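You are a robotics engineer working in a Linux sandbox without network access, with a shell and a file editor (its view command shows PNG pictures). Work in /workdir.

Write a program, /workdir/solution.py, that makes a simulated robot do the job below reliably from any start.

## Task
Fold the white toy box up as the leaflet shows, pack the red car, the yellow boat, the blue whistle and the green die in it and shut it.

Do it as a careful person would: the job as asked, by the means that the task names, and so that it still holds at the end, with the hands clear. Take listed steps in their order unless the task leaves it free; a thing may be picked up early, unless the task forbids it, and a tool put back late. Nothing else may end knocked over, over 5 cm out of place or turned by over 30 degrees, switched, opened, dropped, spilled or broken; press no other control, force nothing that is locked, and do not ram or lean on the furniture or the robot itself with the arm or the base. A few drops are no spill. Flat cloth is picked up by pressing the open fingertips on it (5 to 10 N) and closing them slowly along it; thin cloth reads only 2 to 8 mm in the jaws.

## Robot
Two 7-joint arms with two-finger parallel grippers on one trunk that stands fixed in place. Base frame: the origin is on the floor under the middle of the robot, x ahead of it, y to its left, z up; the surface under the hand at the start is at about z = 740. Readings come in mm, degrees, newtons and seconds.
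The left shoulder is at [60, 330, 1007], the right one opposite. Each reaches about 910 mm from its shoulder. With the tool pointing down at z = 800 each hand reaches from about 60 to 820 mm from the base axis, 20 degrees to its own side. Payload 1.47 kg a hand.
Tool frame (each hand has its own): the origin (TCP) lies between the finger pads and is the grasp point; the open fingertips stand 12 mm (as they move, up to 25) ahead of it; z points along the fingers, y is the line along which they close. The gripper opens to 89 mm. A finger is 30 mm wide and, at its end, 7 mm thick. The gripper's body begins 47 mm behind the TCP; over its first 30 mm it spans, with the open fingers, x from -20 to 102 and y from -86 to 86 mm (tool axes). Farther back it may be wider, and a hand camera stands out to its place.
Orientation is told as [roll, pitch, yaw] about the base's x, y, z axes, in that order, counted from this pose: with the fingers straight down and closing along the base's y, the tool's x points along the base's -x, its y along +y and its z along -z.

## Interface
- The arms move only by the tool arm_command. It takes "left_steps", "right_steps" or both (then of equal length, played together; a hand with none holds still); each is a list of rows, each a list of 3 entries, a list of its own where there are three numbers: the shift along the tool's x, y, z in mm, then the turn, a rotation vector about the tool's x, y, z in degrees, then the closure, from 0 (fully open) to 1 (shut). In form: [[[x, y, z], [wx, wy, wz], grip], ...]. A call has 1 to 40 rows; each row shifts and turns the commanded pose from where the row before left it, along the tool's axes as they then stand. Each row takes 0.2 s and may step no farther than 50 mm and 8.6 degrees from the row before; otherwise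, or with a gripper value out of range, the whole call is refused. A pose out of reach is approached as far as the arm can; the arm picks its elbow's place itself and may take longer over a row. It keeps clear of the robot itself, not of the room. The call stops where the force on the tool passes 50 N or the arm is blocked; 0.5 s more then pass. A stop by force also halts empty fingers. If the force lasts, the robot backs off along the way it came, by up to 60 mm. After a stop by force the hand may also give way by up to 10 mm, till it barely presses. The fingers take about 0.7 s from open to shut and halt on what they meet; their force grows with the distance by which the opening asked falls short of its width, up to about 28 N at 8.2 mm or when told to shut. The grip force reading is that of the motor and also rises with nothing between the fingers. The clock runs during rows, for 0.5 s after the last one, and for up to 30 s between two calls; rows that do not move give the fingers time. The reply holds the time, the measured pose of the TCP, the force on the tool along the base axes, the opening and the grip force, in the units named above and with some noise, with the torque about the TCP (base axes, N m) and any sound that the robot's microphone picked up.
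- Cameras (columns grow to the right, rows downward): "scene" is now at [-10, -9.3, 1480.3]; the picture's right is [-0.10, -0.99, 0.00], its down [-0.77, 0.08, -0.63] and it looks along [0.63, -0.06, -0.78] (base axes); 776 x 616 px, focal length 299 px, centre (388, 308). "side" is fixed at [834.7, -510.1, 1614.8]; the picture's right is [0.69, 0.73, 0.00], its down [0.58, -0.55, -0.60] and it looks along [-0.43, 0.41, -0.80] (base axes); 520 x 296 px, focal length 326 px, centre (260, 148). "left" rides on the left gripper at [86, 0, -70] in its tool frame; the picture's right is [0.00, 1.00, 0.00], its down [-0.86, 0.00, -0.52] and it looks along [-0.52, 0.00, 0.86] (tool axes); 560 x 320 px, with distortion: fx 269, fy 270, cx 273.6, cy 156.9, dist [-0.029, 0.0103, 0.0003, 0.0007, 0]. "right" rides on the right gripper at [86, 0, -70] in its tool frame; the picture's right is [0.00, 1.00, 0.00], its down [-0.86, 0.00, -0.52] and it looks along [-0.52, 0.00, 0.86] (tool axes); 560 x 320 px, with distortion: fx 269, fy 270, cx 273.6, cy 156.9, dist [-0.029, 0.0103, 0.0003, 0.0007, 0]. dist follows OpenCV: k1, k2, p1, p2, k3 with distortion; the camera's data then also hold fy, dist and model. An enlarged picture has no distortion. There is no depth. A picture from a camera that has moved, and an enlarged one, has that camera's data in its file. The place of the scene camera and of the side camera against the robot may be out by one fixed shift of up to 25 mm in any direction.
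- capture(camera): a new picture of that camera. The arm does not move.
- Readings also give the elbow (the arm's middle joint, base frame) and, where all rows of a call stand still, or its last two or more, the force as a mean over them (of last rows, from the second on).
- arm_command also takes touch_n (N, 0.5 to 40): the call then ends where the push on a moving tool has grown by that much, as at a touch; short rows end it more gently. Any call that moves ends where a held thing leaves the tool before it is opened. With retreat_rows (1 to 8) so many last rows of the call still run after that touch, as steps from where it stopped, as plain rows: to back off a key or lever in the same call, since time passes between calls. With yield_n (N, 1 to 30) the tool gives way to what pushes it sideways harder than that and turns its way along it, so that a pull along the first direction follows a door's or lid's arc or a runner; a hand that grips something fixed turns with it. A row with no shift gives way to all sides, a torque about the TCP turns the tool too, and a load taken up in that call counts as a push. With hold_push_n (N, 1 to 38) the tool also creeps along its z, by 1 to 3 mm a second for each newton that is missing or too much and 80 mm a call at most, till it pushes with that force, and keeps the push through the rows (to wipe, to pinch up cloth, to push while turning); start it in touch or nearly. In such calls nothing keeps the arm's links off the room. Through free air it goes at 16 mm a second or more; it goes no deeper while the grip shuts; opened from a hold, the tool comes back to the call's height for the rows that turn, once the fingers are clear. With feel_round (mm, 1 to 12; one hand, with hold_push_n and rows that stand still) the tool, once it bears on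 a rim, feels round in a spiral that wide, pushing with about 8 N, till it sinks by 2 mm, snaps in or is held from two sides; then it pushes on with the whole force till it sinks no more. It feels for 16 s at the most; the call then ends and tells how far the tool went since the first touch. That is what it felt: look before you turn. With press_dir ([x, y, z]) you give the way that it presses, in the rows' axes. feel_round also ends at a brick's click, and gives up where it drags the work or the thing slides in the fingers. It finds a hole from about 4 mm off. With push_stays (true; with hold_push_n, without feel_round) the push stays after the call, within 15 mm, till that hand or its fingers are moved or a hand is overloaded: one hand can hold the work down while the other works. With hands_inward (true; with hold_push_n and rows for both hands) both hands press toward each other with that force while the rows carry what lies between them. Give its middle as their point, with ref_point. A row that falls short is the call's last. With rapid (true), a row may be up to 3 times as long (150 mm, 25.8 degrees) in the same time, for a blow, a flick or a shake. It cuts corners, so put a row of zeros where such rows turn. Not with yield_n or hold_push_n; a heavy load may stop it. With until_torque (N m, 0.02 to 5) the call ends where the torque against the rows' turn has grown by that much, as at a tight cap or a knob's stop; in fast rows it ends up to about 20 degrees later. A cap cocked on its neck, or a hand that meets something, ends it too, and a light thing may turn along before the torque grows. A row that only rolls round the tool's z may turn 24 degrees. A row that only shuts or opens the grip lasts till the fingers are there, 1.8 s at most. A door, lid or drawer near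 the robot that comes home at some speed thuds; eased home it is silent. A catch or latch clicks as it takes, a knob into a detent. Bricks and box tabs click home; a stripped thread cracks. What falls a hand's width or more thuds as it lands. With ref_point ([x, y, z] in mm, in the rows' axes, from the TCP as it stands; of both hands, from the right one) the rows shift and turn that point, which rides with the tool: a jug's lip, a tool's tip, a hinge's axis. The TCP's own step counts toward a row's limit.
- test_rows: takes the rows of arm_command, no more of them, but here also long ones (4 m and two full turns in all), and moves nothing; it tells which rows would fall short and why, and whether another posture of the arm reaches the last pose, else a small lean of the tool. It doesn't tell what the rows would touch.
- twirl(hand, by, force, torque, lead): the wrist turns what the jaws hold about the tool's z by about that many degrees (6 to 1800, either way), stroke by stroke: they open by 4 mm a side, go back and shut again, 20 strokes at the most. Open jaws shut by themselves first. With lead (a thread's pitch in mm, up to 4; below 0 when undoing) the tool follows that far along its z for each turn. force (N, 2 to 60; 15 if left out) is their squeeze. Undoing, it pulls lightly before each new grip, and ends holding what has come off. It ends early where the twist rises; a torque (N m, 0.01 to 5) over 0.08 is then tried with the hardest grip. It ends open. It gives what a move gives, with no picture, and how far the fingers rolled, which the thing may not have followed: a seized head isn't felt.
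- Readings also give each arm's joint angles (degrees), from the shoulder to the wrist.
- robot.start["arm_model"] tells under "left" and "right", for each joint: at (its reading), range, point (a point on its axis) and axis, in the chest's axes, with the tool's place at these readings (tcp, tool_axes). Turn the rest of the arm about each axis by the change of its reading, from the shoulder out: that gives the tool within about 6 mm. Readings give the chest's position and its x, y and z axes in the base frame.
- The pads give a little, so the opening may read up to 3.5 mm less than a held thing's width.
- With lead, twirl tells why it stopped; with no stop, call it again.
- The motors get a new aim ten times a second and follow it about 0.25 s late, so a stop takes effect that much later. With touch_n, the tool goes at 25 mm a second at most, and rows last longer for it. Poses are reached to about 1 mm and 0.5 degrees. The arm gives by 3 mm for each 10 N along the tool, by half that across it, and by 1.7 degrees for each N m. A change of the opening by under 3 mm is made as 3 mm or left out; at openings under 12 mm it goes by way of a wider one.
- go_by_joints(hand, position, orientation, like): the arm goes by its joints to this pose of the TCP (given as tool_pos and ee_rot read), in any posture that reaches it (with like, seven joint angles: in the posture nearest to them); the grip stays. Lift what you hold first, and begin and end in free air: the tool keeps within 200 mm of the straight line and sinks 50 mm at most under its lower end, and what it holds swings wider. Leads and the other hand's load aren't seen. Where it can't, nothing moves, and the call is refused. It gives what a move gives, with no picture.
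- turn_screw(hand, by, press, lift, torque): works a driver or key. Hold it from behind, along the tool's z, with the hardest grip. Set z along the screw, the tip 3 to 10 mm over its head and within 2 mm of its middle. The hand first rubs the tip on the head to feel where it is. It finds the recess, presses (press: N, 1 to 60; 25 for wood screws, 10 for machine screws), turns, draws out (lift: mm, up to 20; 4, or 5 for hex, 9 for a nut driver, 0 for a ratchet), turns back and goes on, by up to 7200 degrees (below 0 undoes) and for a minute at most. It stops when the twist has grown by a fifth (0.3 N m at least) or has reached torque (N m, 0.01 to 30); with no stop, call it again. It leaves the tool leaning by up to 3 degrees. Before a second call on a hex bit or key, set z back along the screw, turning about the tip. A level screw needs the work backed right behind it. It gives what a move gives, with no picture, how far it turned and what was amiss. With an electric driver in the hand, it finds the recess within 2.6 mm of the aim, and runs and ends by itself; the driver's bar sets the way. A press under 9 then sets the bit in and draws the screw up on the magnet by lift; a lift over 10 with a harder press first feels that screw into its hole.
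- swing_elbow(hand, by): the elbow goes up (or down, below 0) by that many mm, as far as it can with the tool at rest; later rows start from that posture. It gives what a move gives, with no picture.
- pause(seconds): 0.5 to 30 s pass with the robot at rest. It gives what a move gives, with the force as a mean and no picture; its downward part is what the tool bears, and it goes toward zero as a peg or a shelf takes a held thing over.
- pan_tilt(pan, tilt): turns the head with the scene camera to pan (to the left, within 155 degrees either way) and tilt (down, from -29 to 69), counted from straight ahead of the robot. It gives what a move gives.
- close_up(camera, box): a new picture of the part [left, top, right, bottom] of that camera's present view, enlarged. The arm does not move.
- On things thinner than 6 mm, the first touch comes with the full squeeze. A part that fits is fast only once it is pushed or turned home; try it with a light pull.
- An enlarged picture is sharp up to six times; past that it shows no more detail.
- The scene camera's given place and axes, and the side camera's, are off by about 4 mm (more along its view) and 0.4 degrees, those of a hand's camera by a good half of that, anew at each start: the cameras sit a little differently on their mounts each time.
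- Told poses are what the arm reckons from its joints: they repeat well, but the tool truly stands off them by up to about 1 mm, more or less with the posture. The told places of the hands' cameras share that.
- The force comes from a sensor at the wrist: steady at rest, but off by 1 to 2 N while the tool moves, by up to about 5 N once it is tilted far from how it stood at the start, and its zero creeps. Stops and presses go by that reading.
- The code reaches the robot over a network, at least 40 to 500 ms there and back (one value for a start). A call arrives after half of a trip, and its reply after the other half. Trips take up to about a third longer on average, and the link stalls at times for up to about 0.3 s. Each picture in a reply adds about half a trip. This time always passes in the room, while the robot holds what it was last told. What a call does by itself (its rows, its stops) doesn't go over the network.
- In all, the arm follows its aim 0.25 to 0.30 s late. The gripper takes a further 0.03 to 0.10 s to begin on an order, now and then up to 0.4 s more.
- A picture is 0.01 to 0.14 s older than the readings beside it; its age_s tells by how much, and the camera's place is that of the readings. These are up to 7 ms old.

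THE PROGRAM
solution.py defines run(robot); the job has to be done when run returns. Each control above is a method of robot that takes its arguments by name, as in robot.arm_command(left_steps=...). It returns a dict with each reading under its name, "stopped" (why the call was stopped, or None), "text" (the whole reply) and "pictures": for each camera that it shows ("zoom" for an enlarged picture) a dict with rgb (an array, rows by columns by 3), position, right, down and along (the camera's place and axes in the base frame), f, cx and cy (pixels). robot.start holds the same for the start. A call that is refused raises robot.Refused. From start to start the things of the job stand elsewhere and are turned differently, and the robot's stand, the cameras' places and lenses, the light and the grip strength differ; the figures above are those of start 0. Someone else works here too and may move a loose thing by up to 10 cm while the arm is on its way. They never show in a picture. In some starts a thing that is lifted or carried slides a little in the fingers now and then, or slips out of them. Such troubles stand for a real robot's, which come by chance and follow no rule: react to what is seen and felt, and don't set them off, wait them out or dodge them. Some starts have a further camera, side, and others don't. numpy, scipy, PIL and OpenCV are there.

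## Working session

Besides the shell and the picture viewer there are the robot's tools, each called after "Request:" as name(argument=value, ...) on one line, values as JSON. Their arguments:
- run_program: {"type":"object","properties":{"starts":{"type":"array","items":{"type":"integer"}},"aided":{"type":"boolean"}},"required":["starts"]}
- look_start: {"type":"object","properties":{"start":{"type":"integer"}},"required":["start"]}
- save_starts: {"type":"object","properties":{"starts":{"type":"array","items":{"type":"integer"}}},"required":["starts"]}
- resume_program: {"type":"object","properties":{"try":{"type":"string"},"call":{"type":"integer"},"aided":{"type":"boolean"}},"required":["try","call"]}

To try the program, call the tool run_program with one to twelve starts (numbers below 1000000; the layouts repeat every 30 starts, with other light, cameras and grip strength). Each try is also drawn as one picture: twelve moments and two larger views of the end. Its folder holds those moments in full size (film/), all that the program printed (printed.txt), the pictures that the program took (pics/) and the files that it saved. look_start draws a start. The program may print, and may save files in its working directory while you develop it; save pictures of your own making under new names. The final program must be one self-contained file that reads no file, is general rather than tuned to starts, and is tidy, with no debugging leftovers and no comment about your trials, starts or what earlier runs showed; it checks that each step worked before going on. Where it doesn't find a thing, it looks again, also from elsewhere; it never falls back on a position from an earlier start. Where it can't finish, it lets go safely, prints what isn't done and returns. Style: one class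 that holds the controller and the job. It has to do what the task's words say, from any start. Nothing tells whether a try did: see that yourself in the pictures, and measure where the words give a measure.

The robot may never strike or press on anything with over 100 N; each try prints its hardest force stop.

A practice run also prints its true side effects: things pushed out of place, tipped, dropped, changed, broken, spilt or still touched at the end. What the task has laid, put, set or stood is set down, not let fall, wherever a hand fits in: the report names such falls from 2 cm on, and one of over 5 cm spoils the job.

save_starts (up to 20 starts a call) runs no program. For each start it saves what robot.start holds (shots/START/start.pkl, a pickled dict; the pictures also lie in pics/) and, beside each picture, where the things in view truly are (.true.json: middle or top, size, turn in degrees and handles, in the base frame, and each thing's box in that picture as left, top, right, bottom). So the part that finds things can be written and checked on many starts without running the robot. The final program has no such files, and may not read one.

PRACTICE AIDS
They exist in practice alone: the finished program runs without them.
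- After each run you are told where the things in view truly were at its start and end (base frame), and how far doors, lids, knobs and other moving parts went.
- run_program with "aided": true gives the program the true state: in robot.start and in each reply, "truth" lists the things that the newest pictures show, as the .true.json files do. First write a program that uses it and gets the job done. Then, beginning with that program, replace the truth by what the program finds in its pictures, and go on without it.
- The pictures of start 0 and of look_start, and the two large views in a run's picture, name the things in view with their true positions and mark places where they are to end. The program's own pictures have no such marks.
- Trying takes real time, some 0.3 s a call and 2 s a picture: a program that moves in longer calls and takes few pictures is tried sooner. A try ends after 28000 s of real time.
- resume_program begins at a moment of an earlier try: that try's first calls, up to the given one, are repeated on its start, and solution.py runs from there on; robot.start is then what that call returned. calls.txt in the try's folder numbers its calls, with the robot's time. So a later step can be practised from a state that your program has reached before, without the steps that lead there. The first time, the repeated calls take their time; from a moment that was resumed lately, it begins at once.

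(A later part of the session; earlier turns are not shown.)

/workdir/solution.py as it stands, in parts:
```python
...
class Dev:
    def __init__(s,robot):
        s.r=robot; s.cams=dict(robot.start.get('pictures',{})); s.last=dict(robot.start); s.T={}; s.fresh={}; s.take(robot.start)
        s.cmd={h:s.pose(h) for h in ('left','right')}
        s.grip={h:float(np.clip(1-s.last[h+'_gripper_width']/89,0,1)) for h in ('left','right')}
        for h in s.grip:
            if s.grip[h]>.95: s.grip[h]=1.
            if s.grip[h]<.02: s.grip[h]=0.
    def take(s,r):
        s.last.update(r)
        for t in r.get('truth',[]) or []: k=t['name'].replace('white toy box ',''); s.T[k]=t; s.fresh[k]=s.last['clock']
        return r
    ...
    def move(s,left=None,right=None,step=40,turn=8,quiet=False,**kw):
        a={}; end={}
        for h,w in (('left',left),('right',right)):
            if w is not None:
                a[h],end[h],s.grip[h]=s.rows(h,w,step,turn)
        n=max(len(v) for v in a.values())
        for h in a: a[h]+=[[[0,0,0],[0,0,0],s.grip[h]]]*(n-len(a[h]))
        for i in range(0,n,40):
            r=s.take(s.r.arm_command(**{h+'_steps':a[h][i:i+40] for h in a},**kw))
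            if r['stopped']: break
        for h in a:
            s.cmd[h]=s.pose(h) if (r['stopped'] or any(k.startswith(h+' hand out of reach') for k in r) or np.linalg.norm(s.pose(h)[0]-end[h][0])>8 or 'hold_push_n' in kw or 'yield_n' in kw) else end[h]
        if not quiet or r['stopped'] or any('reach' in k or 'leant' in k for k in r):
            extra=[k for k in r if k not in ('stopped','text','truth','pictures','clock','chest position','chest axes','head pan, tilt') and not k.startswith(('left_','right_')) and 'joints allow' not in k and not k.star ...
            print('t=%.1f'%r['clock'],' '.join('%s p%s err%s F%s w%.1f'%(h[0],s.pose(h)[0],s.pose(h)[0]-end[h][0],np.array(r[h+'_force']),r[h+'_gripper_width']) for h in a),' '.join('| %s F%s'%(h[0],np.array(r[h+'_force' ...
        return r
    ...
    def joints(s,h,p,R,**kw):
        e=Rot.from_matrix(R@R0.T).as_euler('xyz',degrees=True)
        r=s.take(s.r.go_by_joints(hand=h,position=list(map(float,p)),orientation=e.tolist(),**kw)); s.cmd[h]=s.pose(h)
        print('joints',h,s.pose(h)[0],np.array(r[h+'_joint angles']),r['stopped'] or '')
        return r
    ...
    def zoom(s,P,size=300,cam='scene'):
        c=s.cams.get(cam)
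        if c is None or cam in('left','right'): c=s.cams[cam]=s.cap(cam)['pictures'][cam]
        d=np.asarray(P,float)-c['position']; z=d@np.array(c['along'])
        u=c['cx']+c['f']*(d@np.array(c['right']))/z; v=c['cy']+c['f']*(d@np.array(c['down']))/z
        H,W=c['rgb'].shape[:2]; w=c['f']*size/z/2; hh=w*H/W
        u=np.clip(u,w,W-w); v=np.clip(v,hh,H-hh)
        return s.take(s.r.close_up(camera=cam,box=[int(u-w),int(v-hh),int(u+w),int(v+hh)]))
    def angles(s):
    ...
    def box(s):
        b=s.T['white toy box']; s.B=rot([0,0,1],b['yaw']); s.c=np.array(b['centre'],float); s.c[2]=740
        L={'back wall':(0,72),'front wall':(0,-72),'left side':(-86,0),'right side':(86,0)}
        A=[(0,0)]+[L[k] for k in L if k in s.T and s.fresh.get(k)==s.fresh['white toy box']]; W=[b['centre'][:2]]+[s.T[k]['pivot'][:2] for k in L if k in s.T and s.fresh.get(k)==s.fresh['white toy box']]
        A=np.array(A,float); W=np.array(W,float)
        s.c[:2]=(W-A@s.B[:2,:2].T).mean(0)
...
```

```bash
cd /workdir
cat > dev/job.py <<'EOF'
import cv2
import numpy as np
from scipy.spatial.transform import Rotation

UP = np.array([0.0, 0.0, 1.0])
HANDS = ("left", "right")
OPEN = 89.0


def unit(v):
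    v = np.asarray(v, float)
    return v / np.linalg.norm(v)


def turn(axis, degrees):
    return Rotation.from_rotvec(unit(axis) * np.radians(degrees)).as_matrix()


def cos(degrees):
    return np.cos(np.radians(degrees))


def sin(degrees):
    return np.sin(np.radians(degrees))


def heading(v):
    return np.degrees(np.arctan2(v[1], v[0]))


def tool_frame(camera, toward=None, lean=0.0):
    """Fingers down, hand camera on the side `camera`, wrist leaning `toward`."""
    x = unit([camera[0], camera[1], 0.0])
    frame = np.column_stack([x, np.cross(-UP, x), -UP])
    return frame if not lean else turn(np.cross(UP, toward), lean) @ frame


def tip_reach(width):
    """How far the fingertips stand ahead of the TCP at this opening."""
    return np.sqrt(55.0 ** 2 - (width / 2 - 8.2) ** 2) - 30.8


class Trouble(Exception):
    """A step did not work."""


class Job:
    def __init__(self, robot):
        self.robot = robot
        self.state = dict(robot.start)
        self.table = 740.0
        self.aim = {h: self.pose(h) for h in HANDS}
        self.width = {h: float(np.clip(self.state[h + "_gripper_width"], 0, OPEN)) for h in HANDS}

    # ------------------------------------------------------------ motion
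    def call(self, control, **arguments):
        reply = getattr(self.robot, control)(**arguments)
        self.state.update(reply)
        return reply

    def pose(self, hand):
        angles = Rotation.from_euler("xyz", self.state[hand + "_ee_rot"], degrees=True)
        return np.array(self.state[hand + "_tool_pos"], float), angles.as_matrix() @ np.diag([-1.0, 1.0, -1.0])

    def force(self, hand):
        return np.array(self.state[hand + "_force"], float)

    def tip(self, hand):
        place, frame = self.pose(hand)
        return place + frame[:, 2] * tip_reach(self.state[hand + "_gripper_width"])

    def split(self, hand, frame):
        """A tool frame as (lean vector, heading of the camera), clear of the wrist's dead angle."""
        axis = np.cross(-UP, frame[:, 2])
        size = np.linalg.norm(axis)
        lean = axis / max(size, 1e-9) * np.arctan2(size, -frame[2, 2])
        azimuth = heading(Rotation.from_rotvec(-lean).apply(frame[:, 0]))
        dead = 160.0 if hand == "left" else 200.0
        return np.r_[lean, (azimuth - dead) % 360 + dead - 360]

    def rows(self, hand, way, speed):
        """Rows through waypoints (fingertip place, frame, opening), and where they end."""
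        (place, frame), width = self.aim[hand], self.width[hand]
        rows = []
        for goal, goal_frame, goal_width in way:
            start, start_width = place + frame[:, 2] * tip_reach(width), width
            a, b = self.split(hand, frame), self.split(hand, goal_frame)
            swing = np.degrees(np.linalg.norm(b[:3] - a[:3])) + abs(b[3] - a[3])
            count = int(np.ceil(max(np.linalg.norm(goal - start) / (0.2 * speed),
                                    swing / min(8.0, 0.2 * speed), 1.0)))
            for share in np.arange(1, count + 1) / count:
                c = a + (b - a) * share
                new_frame = Rotation.from_rotvec(c[:3]).as_matrix() @ tool_frame([cos(c[3]), sin(c[3])])
                width = start_width + (goal_width - start_width) * share
                new_place = start + (goal - start) * share - new_frame[:, 2] * tip_reach(width)
                rows.append([(frame.T @ (new_place - place)).tolist(),
                             Rotation.from_matrix(frame.T @ new_frame).as_rotvec(degrees=True).tolist(),
                             float(np.clip(1 - width / OPEN, 0, 1))])
                place, frame = new_place, new_frame
        return rows, (place, frame), width

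    def move(self, hand, *way, speed=200.0, loose=8.0, **options):
        rows, end, width = self.rows(hand, way, speed)
        for i in range(0, len(rows), 40):
            reply = self.call("arm_command", **{hand + "_steps": rows[i:i + 40]}, **options)
            if reply["stopped"]:
                break
        self.width[hand] = width
        miss = np.linalg.norm(self.pose(hand)[0] - end[0])
        self.aim[hand] = end
        if reply["stopped"] or miss > loose or "hold_push_n" in options:
            self.aim[hand] = self.pose(hand)
            if "hold_push_n" not in options and "touch_n" not in options:
                raise Trouble("the %s hand did not get there: %s" % (hand, reply["stopped"] or "%.0f mm short" % miss))
        return reply

    def aimed(self, hand):
        place, frame = self.aim[hand]
        return place + frame[:, 2] * tip_reach(self.width[hand]), frame, self.width[hand]

    def shift(self, hand, by, **options):
        tip, frame, width = self.aimed(hand)
        return self.move(hand, (tip + by, frame, width), **options)

    def settle(self, hand):
        """Take the measured pose of an unloaded hand as its aim."""
        self.aim[hand] = self.pose(hand)

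    def jaws(self, hand, width):
        self.width[hand] = width
        self.call("arm_command", **{hand + "_steps": [[[0, 0, 0], [0, 0, 0], 1 - width / OPEN]]})
        return self.state[hand + "_gripper_width"]

    def push(self, hand, direction, newtons, steps, **options):
        """Force-controlled push along `direction` while the tool makes these steps."""
        frame = self.aim[hand][1]
        grip = 1 - self.width[hand] / OPEN
        rows = [[(frame.T @ step).tolist(), [0, 0, 0], grip] for step in steps]
        reply = self.call("arm_command", **{hand + "_steps": rows}, hold_push_n=newtons,
                          press_dir=(frame.T @ direction).tolist(), **options)
        self.aim[hand] = (self.pose(hand)[0], frame)
        return reply

    def travel(self, hand, goal, frame, width, height=100.0):
        """Up, across and down to a fingertip place."""
        tip, now, opening = self.aimed(hand)
        level = self.table + height
        way = [(np.r_[tip[:2], level], now, opening)] if tip[2] < level - 3 else []
        way.append((np.r_[goal[:2], max(level, goal[2])], frame, width))
        if goal[2] < level - 3:
            way.append((goal, frame, width))
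        self.move(hand, *way)

    def wait(self, seconds):
        self.call("pause", seconds=seconds)

    # ------------------------------------------------------------ box frame
    def set_box(self, centre, along):
        """`along` points from the front wall to the lid; `across` away from the robot."""
        self.centre = np.r_[centre[:2], self.table]
        self.along = unit(np.r_[along[:2], 0.0])
        across = np.cross(self.along, UP)
        self.across = across if across[0] > 0 else -across
        self.front_hand, self.lid_hand = HANDS if self.along[1] < 0 else HANDS[::-1]

    def at(self, a, b, z=0.0):
        return self.centre + a * self.across + b * self.along + z * UP

    def outward(self, hand):
        return self.along if hand == self.lid_hand else -self.along

    def stand_by(self, hand):
        side = 1.0 if hand == "left" else -1.0
        self.travel(hand, np.array([self.centre[0] - 60, side * 290, self.table + 170]),
                    tool_frame([1, 0]), self.width[hand], 130)

    # ------------------------------------------------------------ folding moves
    def hold_down(self, hand, a, b, lean=25.0, newtons=22.0, camera=None):
        frame = tool_frame(self.across if camera is None else camera, self.outward(hand), lean)
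        self.travel(hand, self.at(a, b, 9), frame, 0.0)
        self.push(hand, -UP, newtons, [np.zeros(3)] * 8)
        strain = self.force(hand) * [0.4, 0.4, 0]
        self.push(hand, -UP, newtons, [strain / 2] * 2 + [np.zeros(3)] * 2, push_stays=True)

    def let_up(self, hand):
        self.shift(hand, 20 * UP, speed=100, loose=20)
        self.settle(hand)

    def pry(self, hand, crease, inward, length, camera):
        """Raise a flat panel by pushing on its free edge till it buckles up. Returns the felt crease."""
        frame = tool_frame(camera)
        edge = crease - inward * length
        self.travel(hand, edge - inward * 14 + 5 * UP, frame, 0.0)
        self.shift(hand, -8 * UP, speed=8, touch_n=5)
        ground = self.tip(hand)[2]
        self.shift(hand, -2.5 * UP, speed=15)
        self.push(hand, inward, 10, [np.zeros(3)] * 8)
        felt = self.tip(hand)
        self.push(hand, inward, 10, [1.0 * UP] * 14)
        heights = np.linspace(self.tip(hand)[2] - self.table, 0.68 * length, 15)
        runs = -np.sqrt(length ** 2 - heights ** 2)
        self.push(hand, inward, 10, [dz * UP + dx * inward for dz, dx in zip(np.diff(heights), np.diff(runs))])
        tip = self.tip(hand)
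        angle = np.degrees(np.arcsin(min((tip[2] - self.table) / length, 1)))
        hinge = np.r_[(tip + inward * (7 + length * cos(angle)))[:2], self.table]
        self.move(hand, *[(hinge - inward * (7 + length * cos(t)) + UP * (length * sin(t) - 4), frame, 0.0)
                          for t in (58, 70, 82, 94, 104)], speed=40)
        self.move(hand, (hinge - inward * (0.45 * length + 7) + UP * (length - 8), frame, 0.0),
                  (hinge - inward * (length + 7) + UP * 0.65 * length, frame, 0.0), speed=80)
        self.settle(hand)
        return hinge

    def overfold(self, hand, hinge, inward, length, camera, angle):
        """Sweep a raised panel over to `angle` and hold it there, so that it stays upright."""
        frame = tool_frame(camera)
        radius = length - 12

        def touching(t, r):
            return hinge - inward * (r * cos(t) + sin(t) + 7) + UP * (1 + r * sin(t) - cos(t)), frame, 0.0

        start = (hinge - inward * (length + 7) + UP * 0.35 * length, frame, 0.0)
        arc = [(hinge - inward * 14 + UP * (radius - 12), frame, 0.0), touching(115, radius - 7)]
        arc += [touching(t, radius) for t in np.linspace(132, angle, 3)]
        self.move(hand, start, *arc, speed=50)
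        self.wait(10)
        self.move(hand, *arc[-2::-1], start, speed=80)

    def fold_panel(self, hand, crease, inward, length, camera, angle):
        hinge = self.pry(hand, crease, inward, length, camera)
        self.overfold(hand, hinge, inward, length, camera, angle)

    def fold_side(self, side):
        worker, holder = self.front_hand, self.lid_hand
        self.locate()
        self.hold_down(holder, -side * 50, 30)
        self.fold_panel(worker, self.at(side * 86, -10), -side * self.across, 52.3, self.outward(worker), 142)
        self.shift(worker, 80 * UP)
        self.let_up(holder)

    def move_box(self, centre):
        """Take the blank by its near side wall and slide it square to the robot."""
        hand = self.front_hand
        self.locate()
        lean = 7.0
        grasp = self.at(-86 - 20 * sin(lean), 0, 21)
        frame = tool_frame(self.outward(hand), -self.across, lean)
        self.travel(hand, grasp, frame, 36.0)
        self.jaws(hand, 0.0)
        goal_along = np.array([0, np.sign(self.along[1]), 0])
        twist = (heading(goal_along) - heading(self.along) + 180) % 360 - 180
        tip = self.aimed(hand)[0]
        way = []
        for share in np.linspace(0, 1, 6)[1:]:
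            spin = turn(UP, twist * share)
            middle = self.centre + (np.r_[centre, self.table] - self.centre) * share
            way.append((middle + spin @ (tip - self.centre), spin @ frame, 0.0))
        self.move(hand, *way, speed=60)
        self.jaws(hand, 36.0)
        self.shift(hand, 80 * UP)

    def fold_ear(self, side, end):
        """Pinch an ear, roll it in about its upright crease and hold it there."""
        hand = self.lid_hand if end > 0 else self.front_hand
        lean = 6.0
        axis = UP * cos(lean) + side * self.across * sin(lean)
        hinge = self.at(side * 86, end * 69.7, 1) + axis * 22
        arm = end * self.along * 37
        frame = tool_frame(-side * end * self.along, side * self.across, lean)
        axis = axis * np.sign(np.cross(arm, -side * self.across) @ axis)

        def rolled(t):
            return hinge + turn(axis, t) @ arm, turn(axis, t) @ frame, 0.0

        self.travel(hand, hinge + arm, frame, 32.0)
        self.jaws(hand, 0.0)
        self.move(hand, *[rolled(t) for t in np.arange(7, 148, 7)])
        self.wait(10)
        self.move(hand, *[rolled(t) for t in np.arange(140, 83, -7)])
        self.jaws(hand, 24.0)
        self.shift(hand, 80 * UP)

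    def fold_ears(self, end):
        holder = self.front_hand if end > 0 else self.lid_hand
        worker = self.lid_hand if end > 0 else self.front_hand
        self.locate()
        self.stand_by(worker)
        self.hold_down(holder, 0, -end * 150, newtons=15)
        for side in (-1, 1):
            self.fold_ear(side, end)
            self.locate()
        self.let_up(holder)
EOF
cat > dev/aid.py <<'EOF'


np.set_printoptions(precision=1, suppress=True, linewidth=220)
SHORT={'right side':'Rs','left side':'Ls','front wall':'fw','wall top':'top','inner wall':'in','back wall':'bw','lid':'lid','lid flap':'flap','left lid wing':'Lw','right lid wing':'Rw','left front ear':'Lfe','right front ear':'Rfe','left back ear':'Lbe','right back ear':'Rbe'}
class Aid(Job):
    verbose=True
    def __init__(s,robot):
        s.T={}; s.fresh={}; s.n=0; s.shown={}; s.cams=dict(robot.start.get('pictures') or {})
        super().__init__(robot); s.note(robot.start)
        for h in HANDS:
            if s.width[h]<3: s.width[h]=0.
    def note(s,r):
        for t in r.get('truth') or []:
            k=t['name'].replace('white toy box ',''); s.T[k]=t; s.fresh[k]=s.n
    def call(s,control,**a):
        r=super().call(control,**a); s.n+=1; s.note(r)
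        extra=[(k,str(r[k])[:120]) for k in r if k not in ('stopped','text','truth','pictures','clock','chest position','chest axes','head pan, tilt') and not k.startswith(('left_','right_')) and 'joints allow' not in k and not k.startswith('stop')]
        if s.verbose or extra or (r.get('stopped') and 'touch_n' not in a):
            hs=[h for h in HANDS if h+'_steps' in a or a.get('hand')==h]
            txt=''
            for h in hs:
                t=s.tip(h)
                if hasattr(s,'centre'): t=np.array([(t-s.centre)@v for v in (s.across,s.along,UP)])
                txt+=' %s%s w%.0f'%(h[0],t,s.state[h+'_gripper_width'])
            ch={SHORT[k]:t['now'] for k,t in s.T.items() if 'now' in t and abs(t['now']-s.shown.get(k,0))>.9}
            for k,t in s.T.items():
                if 'now' in t and SHORT[k] in ch: s.shown[k]=t['now']
            b=s.T.get('white toy box'); bt=''
            if b and (b['centre'],b['yaw'],b['tilt'])!=s.shown.get('box'): s.shown['box']=(b['centre'],b['yaw'],b['tilt']); bt='box%s %.0f/%.0f'%(np.array(b['centre']).astype(int),b['yaw'],b['tilt'])
            if control not in('capture','close_up') or ch or bt:
                print('%d %.0fs%s%s L%s R%s'%(s.n,s.state['clock'],'' if control=='arm_command' else ' '+control,txt,s.force('left').round().astype(int),s.force('right').round().astype(int)),' '.join('%s=%.0f'%kv for kv in ch.items()),bt,(r.get('stopped') or '')[:70],extra or '')
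        return r
    def angles(s):
        print('ANGLES',' '.join('%s=%.1f'%(SHORT[k],s.T[k]['now']) for k in SHORT if k in s.T))
    def cap(s,cam='scene'):
        s.cams[cam]=s.call('capture',camera=cam)['pictures'][cam]
    def zoom(s,P=None,size=420,cam='scene'):
        P=s.at(0,30,30) if P is None else P
        if cam not in s.cams or cam in HANDS: s.cap(cam)
        c=s.cams[cam]
        d=np.asarray(P,float)-c['position']; z=d@np.array(c['along'])
        u=c['cx']+c['f']*(d@np.array(c['right']))/z; v=c['cy']+c['f']*(d@np.array(c['down']))/z
        H,W=c['rgb'].shape[:2]; w=c['f']*size/z/2; hh=w*H/W
        u=np.clip(u,w,W-w); v=np.clip(v,hh,H-hh)
        s.call('close_up',camera=cam,box=[int(u-w),int(v-hh),int(u+w),int(v+hh)])
    def locate(s):
        if 'white toy box' not in s.T: s.cap()
        b=s.T['white toy box']; yaw=b['yaw']
        ax=[t['axis'] for k,t in s.T.items() if k in('front wall','back wall') and s.fresh[k]==s.fresh['white toy box']]
        s.set_box(np.array(b['centre']),np.array([-sin(yaw),cos(yaw),0]))
    def unwind(s):
        for h,y in (('left',260),('right',-260)):
            s.call('go_by_joints',hand=h,position=[430.,y,1000.],orientation=[0,0,180.],like=[10.,5,0,100,0,75,15])
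            s.settle(h); print(s.state[h+'_joint angles'])
EOF
cat > mk2.sh <<'EOF'
#!/bin/bash
cat /workdir/dev/job.py /workdir/dev/aid.py - > /workdir/solution.py
python3 -m py_compile /workdir/solution.py
EOF
chmod +x mk2.sh; ./mk2.sh <<'EOF'
def run(robot):
    j=Aid(robot); j.locate(); j.unwind()
    j.fold_side(-1); j.stand_by(j.lid_hand)
    j.move_box(np.array([515,85.]))
    j.fold_side(1); j.zoom()
    j.fold_ears(-1); j.zoom()
    j.fold_ears(1); j.zoom(); j.angles()
EOF
```

```text
(no output)
```

Request:
run_program(starts=[1], aided=true)

```text
start 1: the program crashed; ended at 192 s after 63 calls; force stops 0; side effects: none; picture: runs/019_start1/film.png
truly, at the start (base frame, mm): white toy box middle [557.0, 73.0, 741.0], turned 179.0 degrees; red car middle [514.0, 417.0, 749.0], turned -73.0 degrees; white toy box inside top [557.0, 72.0, 742.0], turned 179.0 degrees; yellow boat middle [820.0, -345.0, 750.0], turned -41.0 degrees; blue whistle middle [647.0, -408.0, 748.0], turned -94.0 degrees; green die middle [678.0, 366.0, 750.0], turned 95.0 degrees; white toy box inner wall middle [561.0, 227.0, 741.0], turned to -0.0 degrees (shut 90.0, open 0.0); white toy box right front ear middle [448.0, 174.0, 741.0], turned to -0.0 degrees (shut 90.0, open 0.0); white toy box wall top middle [560.0, 199.0, 741.0], turned to -0.0 degrees (shut 90.0, open 0.0); white toy box front wall middle [559.0, 171.0, 741.0], turned to -0.0 degrees (shut 90.0, open 0.0); white toy box right lid wing middle [450.0, -121.0, 741.0], turned to 0.0 degrees (shut 90.0, open 0.0); white toy box lid flap middle [550.0, -210.0, 741.0], turned to 0.0 degrees (shut 90.0, open 0.0); white toy box right side middle [445.0, 75.0, 741.0], turned to -0.0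 degrees (shut 90.0, open 0.0); white toy box left front ear middle [671.0, 169.0, 741.0], turned to -0.0 degrees (shut 90.0, open 0.0); white toy box lid middle [552.0, -120.0, 741.0], turned to 0.0 degrees (shut 90.0, open 0.0); white toy box right back ear middle [443.0, -22.0, 741.0], turned to 0.0 degrees (shut 90.0, open 0.0)
truly, at the end (base frame, mm): white toy box middle [561.0, 74.0, 741.0], turned 179.0 degrees; red car middle [514.0, 417.0, 749.0], turned -73.0 degrees; white toy box inside top [561.0, 73.0, 742.0], turned 179.0 degrees; yellow boat middle [820.0, -345.0, 750.0], turned -41.0 degrees; blue whistle middle [647.0, -408.0, 748.0], turned -94.0 degrees; green die middle [678.0, 366.0, 750.0], turned 95.0 degrees; white toy box wall top middle [564.0, 201.0, 741.0], turned to -0.0 degrees (shut 90.0, open 0.0); white toy box front wall middle [564.0, 172.0, 741.0], turned to 0.0 degrees (shut 90.0, open 0.0); white toy box inner wall middle [565.0, 228.0, 741.0], turned to -0.0 degrees (shut 90.0, open 0.0); white toy box left front ear middle [675.0, 170.0, 741.0], turned to -0.0 degrees (shut 90.0, open 0.0); white toy box right front ear middle [452.0, 175.0, 741.0], turned to 0.1 degrees (shut 90.0, open 0.0); white toy box left side middle [673.0, 71.0, 741.0], turned to 0.0 degrees (shut 90.0, open 0.0); white toy box lid flap middle [555.0, -209.0, 741.0], turned to 0.0 degrees (shut 90.0, open 0.0); white toy box right side middle [449.0, 76.0, 741.0], turned to 0.2 degrees (shut 90.0, open 0.0); white toy box back wall middle [559.0, -24.0, 741.0], turned to -0.0 degrees (shut 90.0, open 0.0); white toy box right lid wing middle [454.0, -120.0, 741.0], turned to 0.2 degrees (shut 90.0, open 0.0)
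truly, parts that move: white toy box inner wall turns from 90 (shut) to 0 (open) degrees: -0 at the start, -0 to -0 on the way, -0 at the end; white toy box right front ear turns from 90 (shut) to 0 (open) degrees: -0 at the start, -0 to 0.1 on the way, 0.1 at the end; white toy box wall top turns from 90 (shut) to 0 (open) degrees: -0 at the start, -0 to -0 on the way, -0 at the end; white toy box front wall turns from 90 (shut) to 0 (open) degrees: -0 at the start, -0 to 0.1 on the way, 0 at the end; white toy box right lid wing turns from 90 (shut) to 0 (open) degrees: 0 at the start, 0 to 0.2 on the way, 0.2 at the end; white toy box lid flap turns from 90 (shut) to 0 (open) degrees: 0 at the start, 0 to 0 on the way, 0 at the end; white toy box right side turns from 90 (shut) to 0 (open) degrees: -0 at the start, -0 to 0.2 on the way, 0.2 at the end; white toy box left front ear turns from 90 (shut) to 0 (open) degrees: -0 at the start, -0 to -0 on the way, -0 at the end
  32.3   7. ] w0 L[0 0 0] R[1 0 0]  box[560  74 741] 179/0  
42 125s l[ -64.1 -215.   169.8] w0 L[0 0 0] R[1 0 0]    
43 128s r[  0.2 149.6   9.5] w0 L[0 0 0] R[1 0 0]    
44 130s r[  1.7 148.9   2.9] w0 L[0 0 0] R[-5 -1 15]  box[562  74 741] 179/0  
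45 132s r[  1.8 148.9   2.9] w0 L[0 0 0] R[-2  0 14]  box[562  75 741] 179/0  
46 135s l[ -87.9 -106.3   22.4] w32 L[0 0 0] R[-2  0 14]    
47 137s l[ -88.5 -107.1   22.6] w0 L[0 0 0] R[-2  0 15]    
48 142s l[-68.3 -39.6  24.7] w0 L[0 0 0] R[-2  0 14]    
49 153s pause L[0 0 0] R[-2  0 14]    
50 155s l[-51.6 -74.6  27.3] w0 L[0 0 0] R[-1  0 16]    
51 157s l[-51.9 -74.6  26.3] w24 L[0 0 0] R[-1  0 15]    
52 158s l[-53.  -74.5 105.8] w24 L[0 0 0] R[-1  1 15]    
53 162s l[  89.  -107.2   24.2] w33 L[0 0 0] R[-2  0 16]    
54 164s l[  88.1 -107.6   23.5] w0 L[0 0 0] R[-1  0 16]    
55 169s l[ 68.5 -38.8  25.4] w0 L[0 0 0] R[-1  0 15]    
56 180s pause L[0 0 0] R[-1  0 15]    
57 182s l[ 52.9 -74.2  27.1] w0 L[0 0 0] R[-1  0 16]    
58 184s l[ 52.2 -73.8  27. ] w24 L[0 0 0] R[-1  0 15]    
59 185s l[ 52.2 -74.  107. ] w24 L[0 0 0] R[-1  0 16]    
60 186s r[ -3.8 151.   12.7] w0 L[0 0 0] R[1 0 0]  box[561  74 741] 179/0  
62 189s r[-54.6 365.8 170.2] w0 L[0 0 0] R[ 0 -1  0]    
63 192s l[  21.7 -116.9  104. ] w0 L[0 1 0] R[0 0 0]   stopped in row 4 (left hand): the arm was blocked (forearm on somethin [('the left forearm leant on something, up to 75 N', '')]
Traceback (most recent call last):
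  File "solution.py", line 352, in run
    j.fold_ears(1); j.zoom(); j.angles()
    ~~~~~~~~~~~^^^
  File "solution.py", line 287, in fold_ears
    self.hold_down(holder, 0, -end * 150, newtons=15)
    ~~~~~~~~~~~~~~^^^^^^^^^^^^^^^^^^^^^^^^^^^^^^^^^^^
  File "solution.py", line 180, in hold_down
    self.travel(hand, self.at(a, b, 9), frame, 0.0)
    ~~~~~~~~~~~^^^^^^^^^^^^^^^^^^^^^^^^^^^^^^^^^^^^
  File "solution.py", line 152, in travel
    self.move(hand, *way)
    ~~~~~~~~~^^^^^^^^^^^^
  File "solution.py", line 114, in move
    raise Trouble("the %s hand did not get there: %s" % (hand, reply["stopped"] or "%.0f mm short" % miss))
<run_path>.Trouble: the left hand did not get there: stopped in row 4 (left hand): the arm was blocked (forearm on something outside); the commanded pose is now the measured one
```

```bash
cd /workdir && cat $(ls -d runs/* | tail -1)/printed.txt | cut -c1-260 | head -70
```

```text
1 5s go_by_joints l[-130.4 -184.5  249.3] w89 L[0 0 0] R[0 0 0]  box[557  73 741] 179/0  
[7.8, -19.1, 2.5, 130.8, 1.0, 68.4, 9.7]
2 8s go_by_joints r[-121.7  335.7  248.6] w89 L[0 0 0] R[0 0 0]    
[9.8, -19.2, 0.9, 130.9, 0.2, 68.3, 10.6]
3 12s r[50.1 28.1 10.6] w0 L[0 0 0] R[1 0 0]    
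4 14s r[52.3 26.8  2.5] w0 L[0 0 0] R[-6 -5 21]  box[560  74 741] 179/0  
5 16s r[52.4 26.7  2.6] w0 L[0 0 0] R[-2 -1 20]    
6 20s l[-152.5   -9.8    4.9] w0 L[0 0 0] R[-2 -2 22]    
7 22s l[-152.6  -10.3    0. ] w0 L[-1  0  1] R[-2 -2 22]   stopped in row 5 (left hand): the force on the tool changed by as much 
8 23s l[-154.    -9.9   -2.4] w0 L[-5  0  3] R[-2 -1 21]    
9 26s l[-154.   -10.    -2.8] w0 L[-9  0  4] R[-2 -1 21]    
10 30s l[-122.3  -11.1   11.2] w0 L[0 0 0] R[-2 -2 22]  box[560  75 741] 179/0  
11 33s l[-51.3 -10.9  34.9] w0 L[0 0 0] R[-2 -1 22]    
12 36s l[  0.  -11.1  47.1] w0 L[0 0 0] R[-2 -2 22]    
13 38s l[-64.8 -10.6  34.2] w0 L[0 0 0] R[-2 -1 21]    
14 42s l[ 18.3 -10.3  27.5] w0 L[-3  0  2] R[ 0  0 20]    
15 53s pause L[-2  1  2] R[ 0 -1 22]    
16 55s l[-64.7 -11.   18.3] w0 L[0 0 0] R[-1 -1 22]    
17 57s l[-64.3 -11.6  97. ] w0 L[0 0 0] R[-1 -1 22]    
18 58s r[47.4 30.8  5. ] w0 L[0 0 0] R[1 0 0]  box[558  73 741] 179/0  
19 63s r[-53.  363.1 170.7] w0 L[0 0 0] R[ 0 -1  0]    
20 65s l[-88.2  -0.3  20.7] w36 L[0 0 0] R[0 0 0]    
21 66s l[-88.1  -0.3  20.6] w0 L[0 0 0] R[0 0 0]    
22 68s l[-131.4   -9.7   20.8] w0 L[0 0 0] R[1 0 0]    
23 70s l[-131.1   -9.8   20.9] w36 L[0 0 0] R[0 0 0]    
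24 71s l[-132.2  -10.5  101.2] w36 L[0 0 0] R[1 0 0]    
25 75s r[-49.7  30.3   9.7] w0 L[0 0 0] R[1 0 0]    
26 78s r[-47.6  28.4   2.4] w0 L[0 0 0] R[-6 -6 22]  box[560  74 741] 179/0  
27 79s r[-47.4  28.4   2.5] w0 L[0 0 0] R[-2 -2 22]  box[560  75 741] 179/0  
28 83s l[151.8 -10.8   4.5] w0 L[ 0  0 -1] R[-2 -2 22]  box[561  75 741] 179/0  
29 84s l[152.7 -10.9  -0.2] w0 L[-1  1  4] R[-2 -2 22]    
30 86s l[152.8 -10.9  -0.2] w0 L[-3  1  6] R[-1 -2 22]    
31 88s l[139.1 -10.4   1.7] w0 L[3 0 6] R[-2 -2 22]    
32 92s l[ 96.8 -10.9   8.7] w0 L[0 0 0] R[-1 -1 22]    
33 95s l[ 25.8 -10.3  35.7] w0 L[0 0 0] R[-1 -1 22]    
34 99s l[-25.7  -9.5  45.3] w0 L[0 0 0] R[-1 -1 22]    
35 101s l[39.6 -9.9 32. ] w0 L[0 0 0] R[-2 -2 22]    
36 105s l[-41.7 -10.7  29.8] w0 L[2 4 6] R[-2 -3 21]    
37 116s pause L[3 4 6] R[-3 -3 21]    
38 118s l[ 40.1 -10.2  18.5] w0 L[0 0 0] R[-1 -2 22]  box[561  74 741] 179/0  
39 120s l[ 40.3 -10.4  98.9] w0 L[0 0 0] R[-1 -2 22]    
40 120s r[-52.7  32.3   7. ] w0 L[0 0 0] R[1 0 0]  box[560  74 741] 179/0  
42 125s l[ -64.1 -215.   169.8] w0 L[0 0 0] R[1 0 0]    
43 128s r[  0.2 149.6   9.5] w0 L[0 0 0] R[1 0 0]    
44 130s r[  1.7 148.9   2.9] w0 L[0 0 0] R[-5 -1 15]  box[562  74 741] 179/0  
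45 132s r[  1.8 148.9   2.9] w0 L[0 0 0] R[-2  0 14]  box[562  75 741] 179/0  
46 135s l[ -87.9 -106.3   22.4] w32 L[0 0 0] R[-2  0 14]    
47 137s l[ -88.5 -107.1   22.6] w0 L[0 0 0] R[-2  0 15]    
48 142s l[-68.3 -39.6  24.7] w0 L[0 0 0] R[-2  0 14]    
49 153s pause L[0 0 0] R[-2  0 14]    
50 155s l[-51.6 -74.6  27.3] w0 L[0 0 0] R[-1  0 16]    
51 157s l[-51.9 -74.6  26.3] w24 L[0 0 0] R[-1  0 15]    
52 158s l[-53.  -74.5 105.8] w24 L[0 0 0] R[-1  1 15]    
53 162s l[  89.  -107.2   24.2] w33 L[0 0 0] R[-2  0 16]    
54 164s l[  88.1 -107.6   23.5] w0 L[0 0 0] R[-1  0 16]    
55 169s l[ 68.5 -38.8  25.4] w0 L[0 0 0] R[-1  0 15]    
56 180s pause L[0 0 0] R[-1  0 15]    
57 182s l[ 52.9 -74.2  27.1] w0 L[0 0 0] R[-1  0 16]    
58 184s l[ 52.2 -73.8  27. ] w24 L[0 0 0] R[-1  0 15]    
59 185s l[ 52.2 -74.  107. ] w24 L[0 0 0] R[-1  0 16]    
60 186s r[ -3.8 151.   12.7] w0 L[0 0 0] R[1 0 0]  box[561  74 741] 179/0  
62 189s r[-54.6 365.8 170.2] w0 L[0 0 0] R[ 0 -1  0]    
63 192s l[  21.7 -116.9  104. ] w0 L[0 1 0] R[0 0 0]   stopped in row 4 (left hand): the arm was blocked (forearm on somethin [('the left forearm leant on something, up to 75 N', '')]
Traceback (most recent call last):
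  File "solution.py", line 352, in run
    j.fold_ears(1); j.zoom(); j.angles()
```

View /workdir/runs/019_start1/film.png

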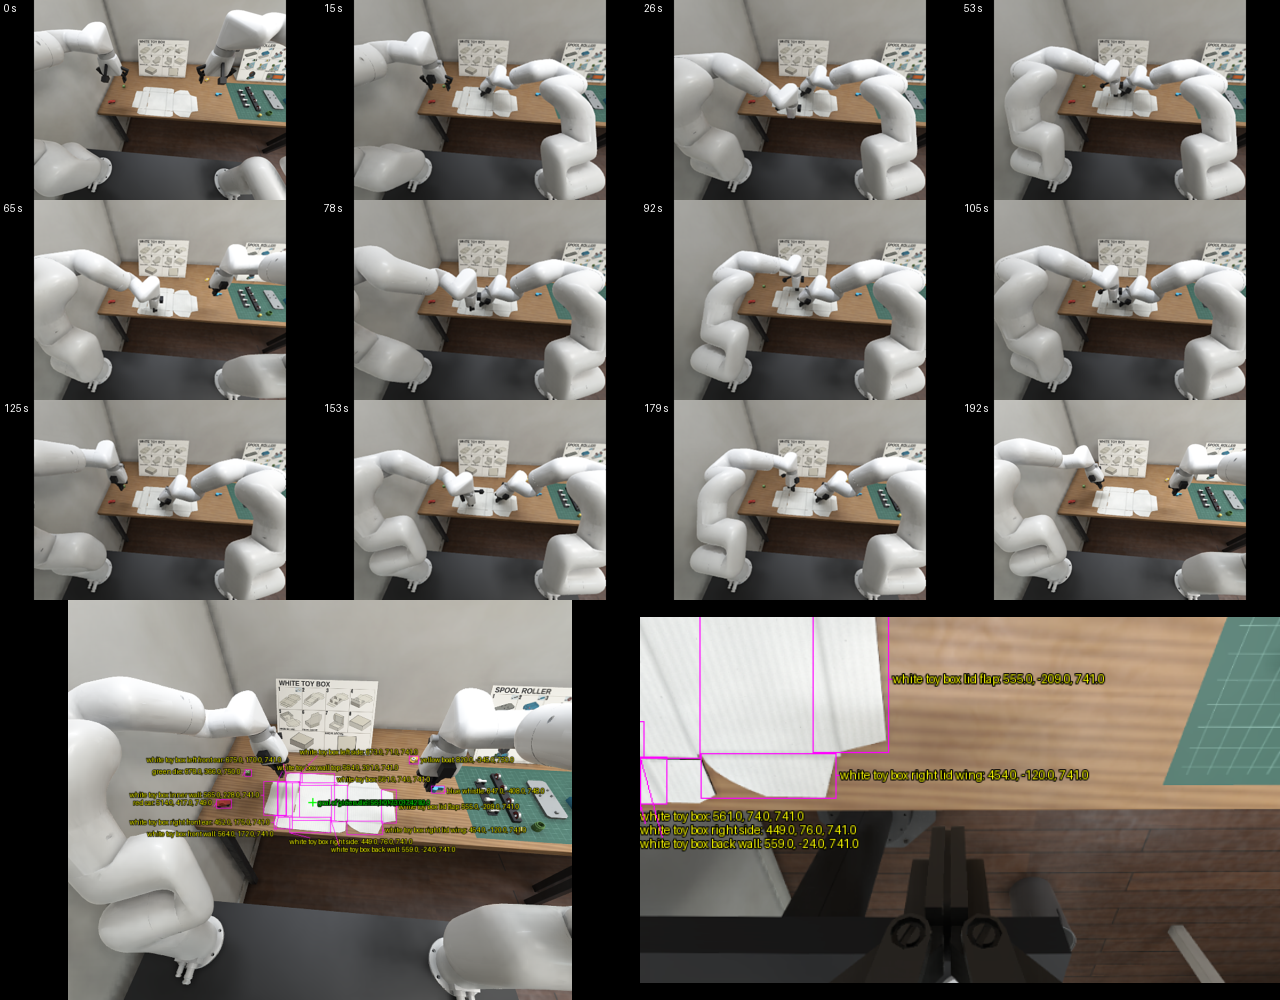

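```bash
cd /workdir && ./mk2.sh <<'EOF'
def run(robot):
    j=Aid(robot); j.verbose=False; j.locate(); j.unwind()
    Y=np.array([0,1.,0]); 
    def show(t): print('%-22s'%t,'q',np.array(j.state['right_joint angles']).round().astype(int),'elbow',np.array(j.state['right_elbow']).round().astype(int),'%.0fs'%j.state['clock'])
    def go(t,p,az,lean=0,n=2):
        a=j.aimed('right'); R=tool_frame([cos(az),sin(az)],-Y,lean)
        j.move('right',(np.array(p,float),R,0.)); show(t)
    show('start')
    go('down centre',[520,-80,900],0)
    j.wait(1); show('wait')
    j.shift('right',np.zeros(3)); show('zero row')
    go('az -90',[520,-80,900],-90)
    go('near',[370,-80,900],-90)
    go('far',[660,-80,900],-90)
    go('az 0',[520,-80,900],0)
    go('lean 25',[520,-200,900],0,25)
    r=j.call('swing_elbow',hand='right',by=150); j.settle('right'); show('swing up')
    go('up 10',[520,-200,910],0,25)
    go('lean 40 az -90',[520,-260,900],-90,25)
    go('az 90 lean 40',[520,-260,900],90,40)
    go('az 90',[520,-100,900],90,0)
    go('home',[430,-260,990],0,0)
EOF
```

```text
(no output)
```

Request:
run_program(starts=[1,0], aided=true)

```text
start 1: the program ran to its end; ended at 47 s after 16 calls; force stops 0; side effects: none; picture: runs/020_start1/film.png
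truly, at the start (base frame, mm): white toy box middle [557.0, 73.0, 741.0], turned 179.0 degrees; red car middle [514.0, 417.0, 749.0], turned -73.0 degrees; white toy box inside top [557.0, 72.0, 742.0], turned 179.0 degrees; yellow boat middle [820.0, -345.0, 750.0], turned -41.0 degrees; blue whistle middle [647.0, -408.0, 748.0], turned -94.0 degrees; green die middle [678.0, 366.0, 750.0], turned 95.0 degrees; white toy box inner wall middle [561.0, 227.0, 741.0], turned to -0.0 degrees (shut 90.0, open 0.0); white toy box right front ear middle [448.0, 174.0, 741.0], turned to -0.0 degrees (shut 90.0, open 0.0); white toy box wall top middle [560.0, 199.0, 741.0], turned to -0.0 degrees (shut 90.0, open 0.0); white toy box front wall middle [559.0, 171.0, 741.0], turned to -0.0 degrees (shut 90.0, open 0.0); white toy box right lid wing middle [450.0, -121.0, 741.0], turned to 0.0 degrees (shut 90.0, open 0.0); white toy box lid flap middle [550.0, -210.0, 741.0], turned to 0.0 degrees (shut 90.0, open 0.0); white toy box right side middle [445.0, 75.0, 741.0], turned to -0.0 degrees (shut 90.0, open 0.0); white toy box left front ear middle [671.0, 169.0, 741.0], turned to -0.0 degrees (shut 90.0, open 0.0); white toy box lid middle [552.0, -120.0, 741.0], turned to 0.0 degrees (shut 90.0, open 0.0); white toy box right back ear middle [443.0, -22.0, 741.0], turned to 0.0 degrees (shut 90.0, open 0.0)
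truly, at the end (base frame, mm): white toy box middle [557.0, 73.0, 741.0], turned 179.0 degrees; red car middle [514.0, 417.0, 749.0], turned -73.0 degrees; white toy box inside top [557.0, 72.0, 742.0], turned 179.0 degrees; yellow boat middle [820.0, -345.0, 750.0], turned -41.0 degrees; blue whistle middle [647.0, -408.0, 748.0], turned -94.0 degrees; green die middle [678.0, 366.0, 750.0], turned 95.0 degrees; white toy box right front ear middle [448.0, 174.0, 741.0], turned to -0.0 degrees (shut 90.0, open 0.0); white toy box inner wall middle [561.0, 227.0, 741.0], turned to -0.0 degrees (shut 90.0, open 0.0); white toy box wall top middle [560.0, 199.0, 741.0], turned to -0.0 degrees (shut 90.0, open 0.0); white toy box lid flap middle [550.0, -210.0, 741.0], turned to 0.0 degrees (shut 90.0, open 0.0); white toy box front wall middle [559.0, 171.0, 741.0], turned to -0.0 degrees (shut 90.0, open 0.0); white toy box right lid wing middle [450.0, -121.0, 741.0], turned to 0.0 degrees (shut 90.0, open 0.0); white toy box right side middle [445.0, 75.0, 741.0], turned to -0.0 degrees (shut 90.0, open 0.0); white toy box lid middle [552.0, -120.0, 741.0], turned to 0.0 degrees (shut 90.0, open 0.0); white toy box right back ear middle [443.0, -22.0, 741.0], turned to 0.0 degrees (shut 90.0, open 0.0); white toy box left front ear middle [671.0, 169.0, 741.0], turned to -0.0 degrees (shut 90.0, open 0.0)
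truly, parts that move: white toy box inner wall turns from 90 (shut) to 0 (open) degrees: -0 at the start, -0 to -0 on the way, -0 at the end; white toy box right front ear turns from 90 (shut) to 0 (open) degrees: -0 at the start, -0 to -0 on the way, -0 at the end; white toy box wall top turns from 90 (shut) to 0 (open) degrees: -0 at the start, -0 to -0 on the way, -0 at the end; white toy box front wall turns from 90 (shut) to 0 (open) degrees: -0 at the start, -0 to -0 on the way, -0 at the end; white toy box right lid wing turns from 90 (shut) to 0 (open) degrees: 0 at the start, 0 to 0 on the way, 0 at the end; white toy box lid flap turns from 90 (shut) to 0 (open) degrees: 0 at the start, 0 to 0 on the way, 0 at the end; white toy box right side turns from 90 (shut) to 0 (open) degrees: -0 at the start, -0 to -0 on the way, -0 at the end; white toy box left front ear turns from 90 (shut) to 0 (open) degrees: -0 at the start, -0 to -0 on the way, -0 at the end
[7.8, -19.1, 2.5, 130.8, 1.0, 68.4, 9.7]
[9.8, -19.2, 0.9, 130.9, 0.2, 68.3, 10.6]
start                  q [ 10 -19   1 131   0  68  11] elbow [  14 -337 1301] 8s
down centre            q [ 18  12  11 109  -3  59  30] elbow [ 164 -285 1282] 11s
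wait                   q [ 18  12  11 109  -3  59  30] elbow [ 165 -285 1282] 13s
zero row               q [ 18  13  11 109  -3  59  31] elbow [ 165 -285 1282] 15s
az -90                 q [ 26  12   3 109  -1  59 119] elbow [ 162 -278 1282] 18s
near                   q [ 31 -11   8 136   2  55 127] elbow [  52 -326 1305] 20s
far                    q [ 22  39   2  69  -1  72 113] elbow [ 268 -245 1203] 23s
az 0                   q [ 13  13  17 109  -4  59  32] elbow [ 167 -289 1282] 26s
lean 25                q [ -4   3   9 124  31  55 -14] elbow [ 127 -327 1297] 28s
11 29s swing_elbow r[-32.2 272.7 161. ] w0 L[0 0 0] R[1 0 0]  box[557  73 741] 179/0  [('right hand out of reach, approached as far as the arm can', 'row 1')]
swing up               q [ -4   3   9 124  31  55 -14] elbow [ 127 -327 1297] 29s
up 10                  q [ -4   2   9 124  30  56 -12] elbow [ 122 -326 1298] 30s
lean 40 az -90         q [ -7   3   4 124  29  59  71] elbow [ 127 -335 1297] 34s
az 90 lean 40          q [ -16    7    6  122   43   66 -123] elbow [ 147 -349 1291] 40s
az 90                  q [  9  11  19 111  -4  59 -60] elbow [ 163 -297 1285] 42s
home                   q [ -2 -20  11 128   4  71   7] elbow [  10 -318 1300] 46s

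start 0: the program ran to its end; ended at 43 s after 16 calls; force stops 0; side effects: none; picture: runs/020_start0/film.png
truly, at the start (base frame, mm): white toy box middle [565.0, -50.0, 741.0], turned 146.0 degrees; red car middle [571.0, 210.0, 749.0], turned -88.0 degrees; white toy box inside top [564.0, -51.0, 742.0], turned 146.0 degrees; yellow boat middle [433.0, -435.0, 750.0], turned 126.0 degrees; blue whistle middle [682.0, -296.0, 748.0], turned -176.0 degrees; green die middle [551.0, 407.0, 750.0], turned 160.0 degrees; white toy box lid middle [456.0, -209.0, 741.0], turned to 0.0 degrees (shut 90.0, open 0.0); white toy box right front ear middle [529.0, 95.0, 741.0], turned to -0.0 degrees (shut 90.0, open 0.0); white toy box lid flap middle [405.0, -284.0, 741.0], turned to 0.0 degrees (shut 90.0, open 0.0); white toy box right lid wing middle [370.0, -154.0, 741.0], turned to 0.0 degrees (shut 90.0, open 0.0); white toy box left lid wing middle [539.0, -270.0, 741.0], turned to 0.0 degrees (shut 90.0, open 0.0); white toy box back wall middle [510.0, -131.0, 741.0], turned to -0.0 degrees (shut 90.0, open 0.0); white toy box right side middle [472.0, 13.0, 741.0], turned to -0.0 degrees (shut 90.0, open 0.0); white toy box right back ear middle [418.0, -68.0, 741.0], turned to 0.0 degrees (shut 90.0, open 0.0); white toy box left back ear middle [602.0, -194.0, 741.0], turned to 0.0 degrees (shut 90.0, open 0.0); white toy box front wall middle [620.0, 31.0, 741.0], turned to -0.0 degrees (shut 90.0, open 0.0)
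truly, at the end (base frame, mm): white toy box middle [565.0, -50.0, 741.0], turned 146.0 degrees; red car middle [571.0, 210.0, 749.0], turned -88.0 degrees; white toy box inside top [564.0, -51.0, 742.0], turned 146.0 degrees; yellow boat middle [433.0, -435.0, 750.0], turned 126.0 degrees; blue whistle middle [682.0, -296.0, 748.0], turned -176.0 degrees; green die middle [551.0, 407.0, 750.0], turned 160.0 degrees; white toy box lid flap middle [405.0, -284.0, 741.0], turned to 0.0 degrees (shut 90.0, open 0.0); white toy box lid middle [456.0, -209.0, 741.0], turned to 0.0 degrees (shut 90.0, open 0.0); white toy box left lid wing middle [539.0, -270.0, 741.0], turned to 0.0 degrees (shut 90.0, open 0.0); white toy box right lid wing middle [370.0, -154.0, 741.0], turned to 0.0 degrees (shut 90.0, open 0.0); white toy box back wall middle [510.0, -131.0, 741.0], turned to -0.0 degrees (shut 90.0, open 0.0); white toy box right front ear middle [529.0, 95.0, 741.0], turned to -0.0 degrees (shut 90.0, open 0.0); white toy box left back ear middle [602.0, -194.0, 741.0], turned to 0.0 degrees (shut 90.0, open 0.0); white toy box right back ear middle [418.0, -68.0, 741.0], turned to 0.0 degrees (shut 90.0, open 0.0); white toy box right side middle [472.0, 13.0, 741.0], turned to -0.0 degrees (shut 90.0, open 0.0); white toy box left side middle [658.0, -113.0, 741.0], turned to -0.0 degrees (shut 90.0, open 0.0)
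truly, parts that move: white toy box lid turns from 90 (shut) to 0 (open) degrees: 0 at the start, 0 to 0 on the way, 0 at the end; white toy box right front ear turns from 90 (shut) to 0 (open) degrees: -0 at the start, -0 to -0 on the way, -0 at the end; white toy box lid flap turns from 90 (shut) to 0 (open) degrees: 0 at the start, 0 to 0 on the way, 0 at the end; white toy box right lid wing turns from 90 (shut) to 0 (open) degrees: 0 at the start, 0 to 0 on the way, 0 at the end; white toy box left lid wing turns from 90 (shut) to 0 (open) degrees: 0 at the start, 0 to 0 on the way, 0 at the end; white toy box back wall turns from 90 (shut) to 0 (open) degrees: -0 at the start, -0 to -0 on the way, -0 at the end; white toy box right side turns from 90 (shut) to 0 (open) degrees: -0 at the start, -0 to -0 on the way, -0 at the end; white toy box right back ear turns from 90 (shut) to 0 (open) degrees: 0 at the start, 0 to 0 on the way, 0 at the end
[9.8, -19.0, 0.8, 130.6, 0.4, 68.6, 10.2]
[10.1, -19.2, 0.5, 130.8, 0.1, 68.3, 10.5]
start                  q [ 10 -19   0 131   0  68  10] elbow [  14 -338 1301] 8s
down centre            q [ 18  13  11 108  -3  59  31] elbow [ 167 -284 1281] 10s
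wait                   q [ 18  13  11 109  -3  59  31] elbow [ 166 -284 1281] 12s
zero row               q [ 18  13  11 109  -3  59  31] elbow [ 166 -284 1281] 12s
az -90                 q [ 26  12   2 109   0  58 119] elbow [ 162 -277 1282] 16s
near                   q [ 31 -11   8 136   2  54 127] elbow [  53 -326 1305] 17s
far                    q [ 22  39   1  69   0  72 113] elbow [ 269 -245 1202] 20s
az 0                   q [ 14  13  16 109  -4  59  32] elbow [ 168 -289 1281] 23s
lean 25                q [ -4   3   9 124  30  54 -13] elbow [ 126 -326 1297] 25s
11 26s swing_elbow r[ 46.1 149.1 159.7] w0 L[-1  0  0] R[0 0 0]  box[565 -50 741] 146/0  [('right hand out of reach, approached as far as the arm can', 'row 1')]
swing up               q [ -4   3   9 124  30  54 -13] elbow [ 126 -326 1297] 26s
up 10                  q [ -4   2   9 123  30  57 -13] elbow [ 124 -327 1298] 27s
lean 40 az -90         q [ -6   3   3 123  30  59  70] elbow [ 129 -335 1297] 30s
az 90 lean 40          q [ -16    7    6  122   43   66 -124] elbow [ 147 -349 1291] 36s
az 90                  q [  9  11  19 111  -4  58 -61] elbow [ 162 -297 1285] 39s
home                   q [ -2 -20  11 129   4  71   6] elbow [  10 -318 1300] 43s
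```

```bash
cd /workdir && ls -la --time-style=full-iso runs/02*/printed.txt runs/02*/film.png
```

```text
-rw-r--r-- 1 agent agent 1001102 1970-01-01 00:00:00.000000000 +0000 runs/020_start0/film.png
-rw-r--r-- 1 agent agent    1483 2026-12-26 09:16:50.551490299 +0000 runs/020_start0/printed.txt
-rw-r--r-- 1 agent agent 1057275 1970-01-01 00:00:00.000000000 +0000 runs/020_start1/film.png
-rw-r--r-- 1 agent agent    1478 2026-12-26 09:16:50.567490299 +0000 runs/020_start1/printed.txt
```

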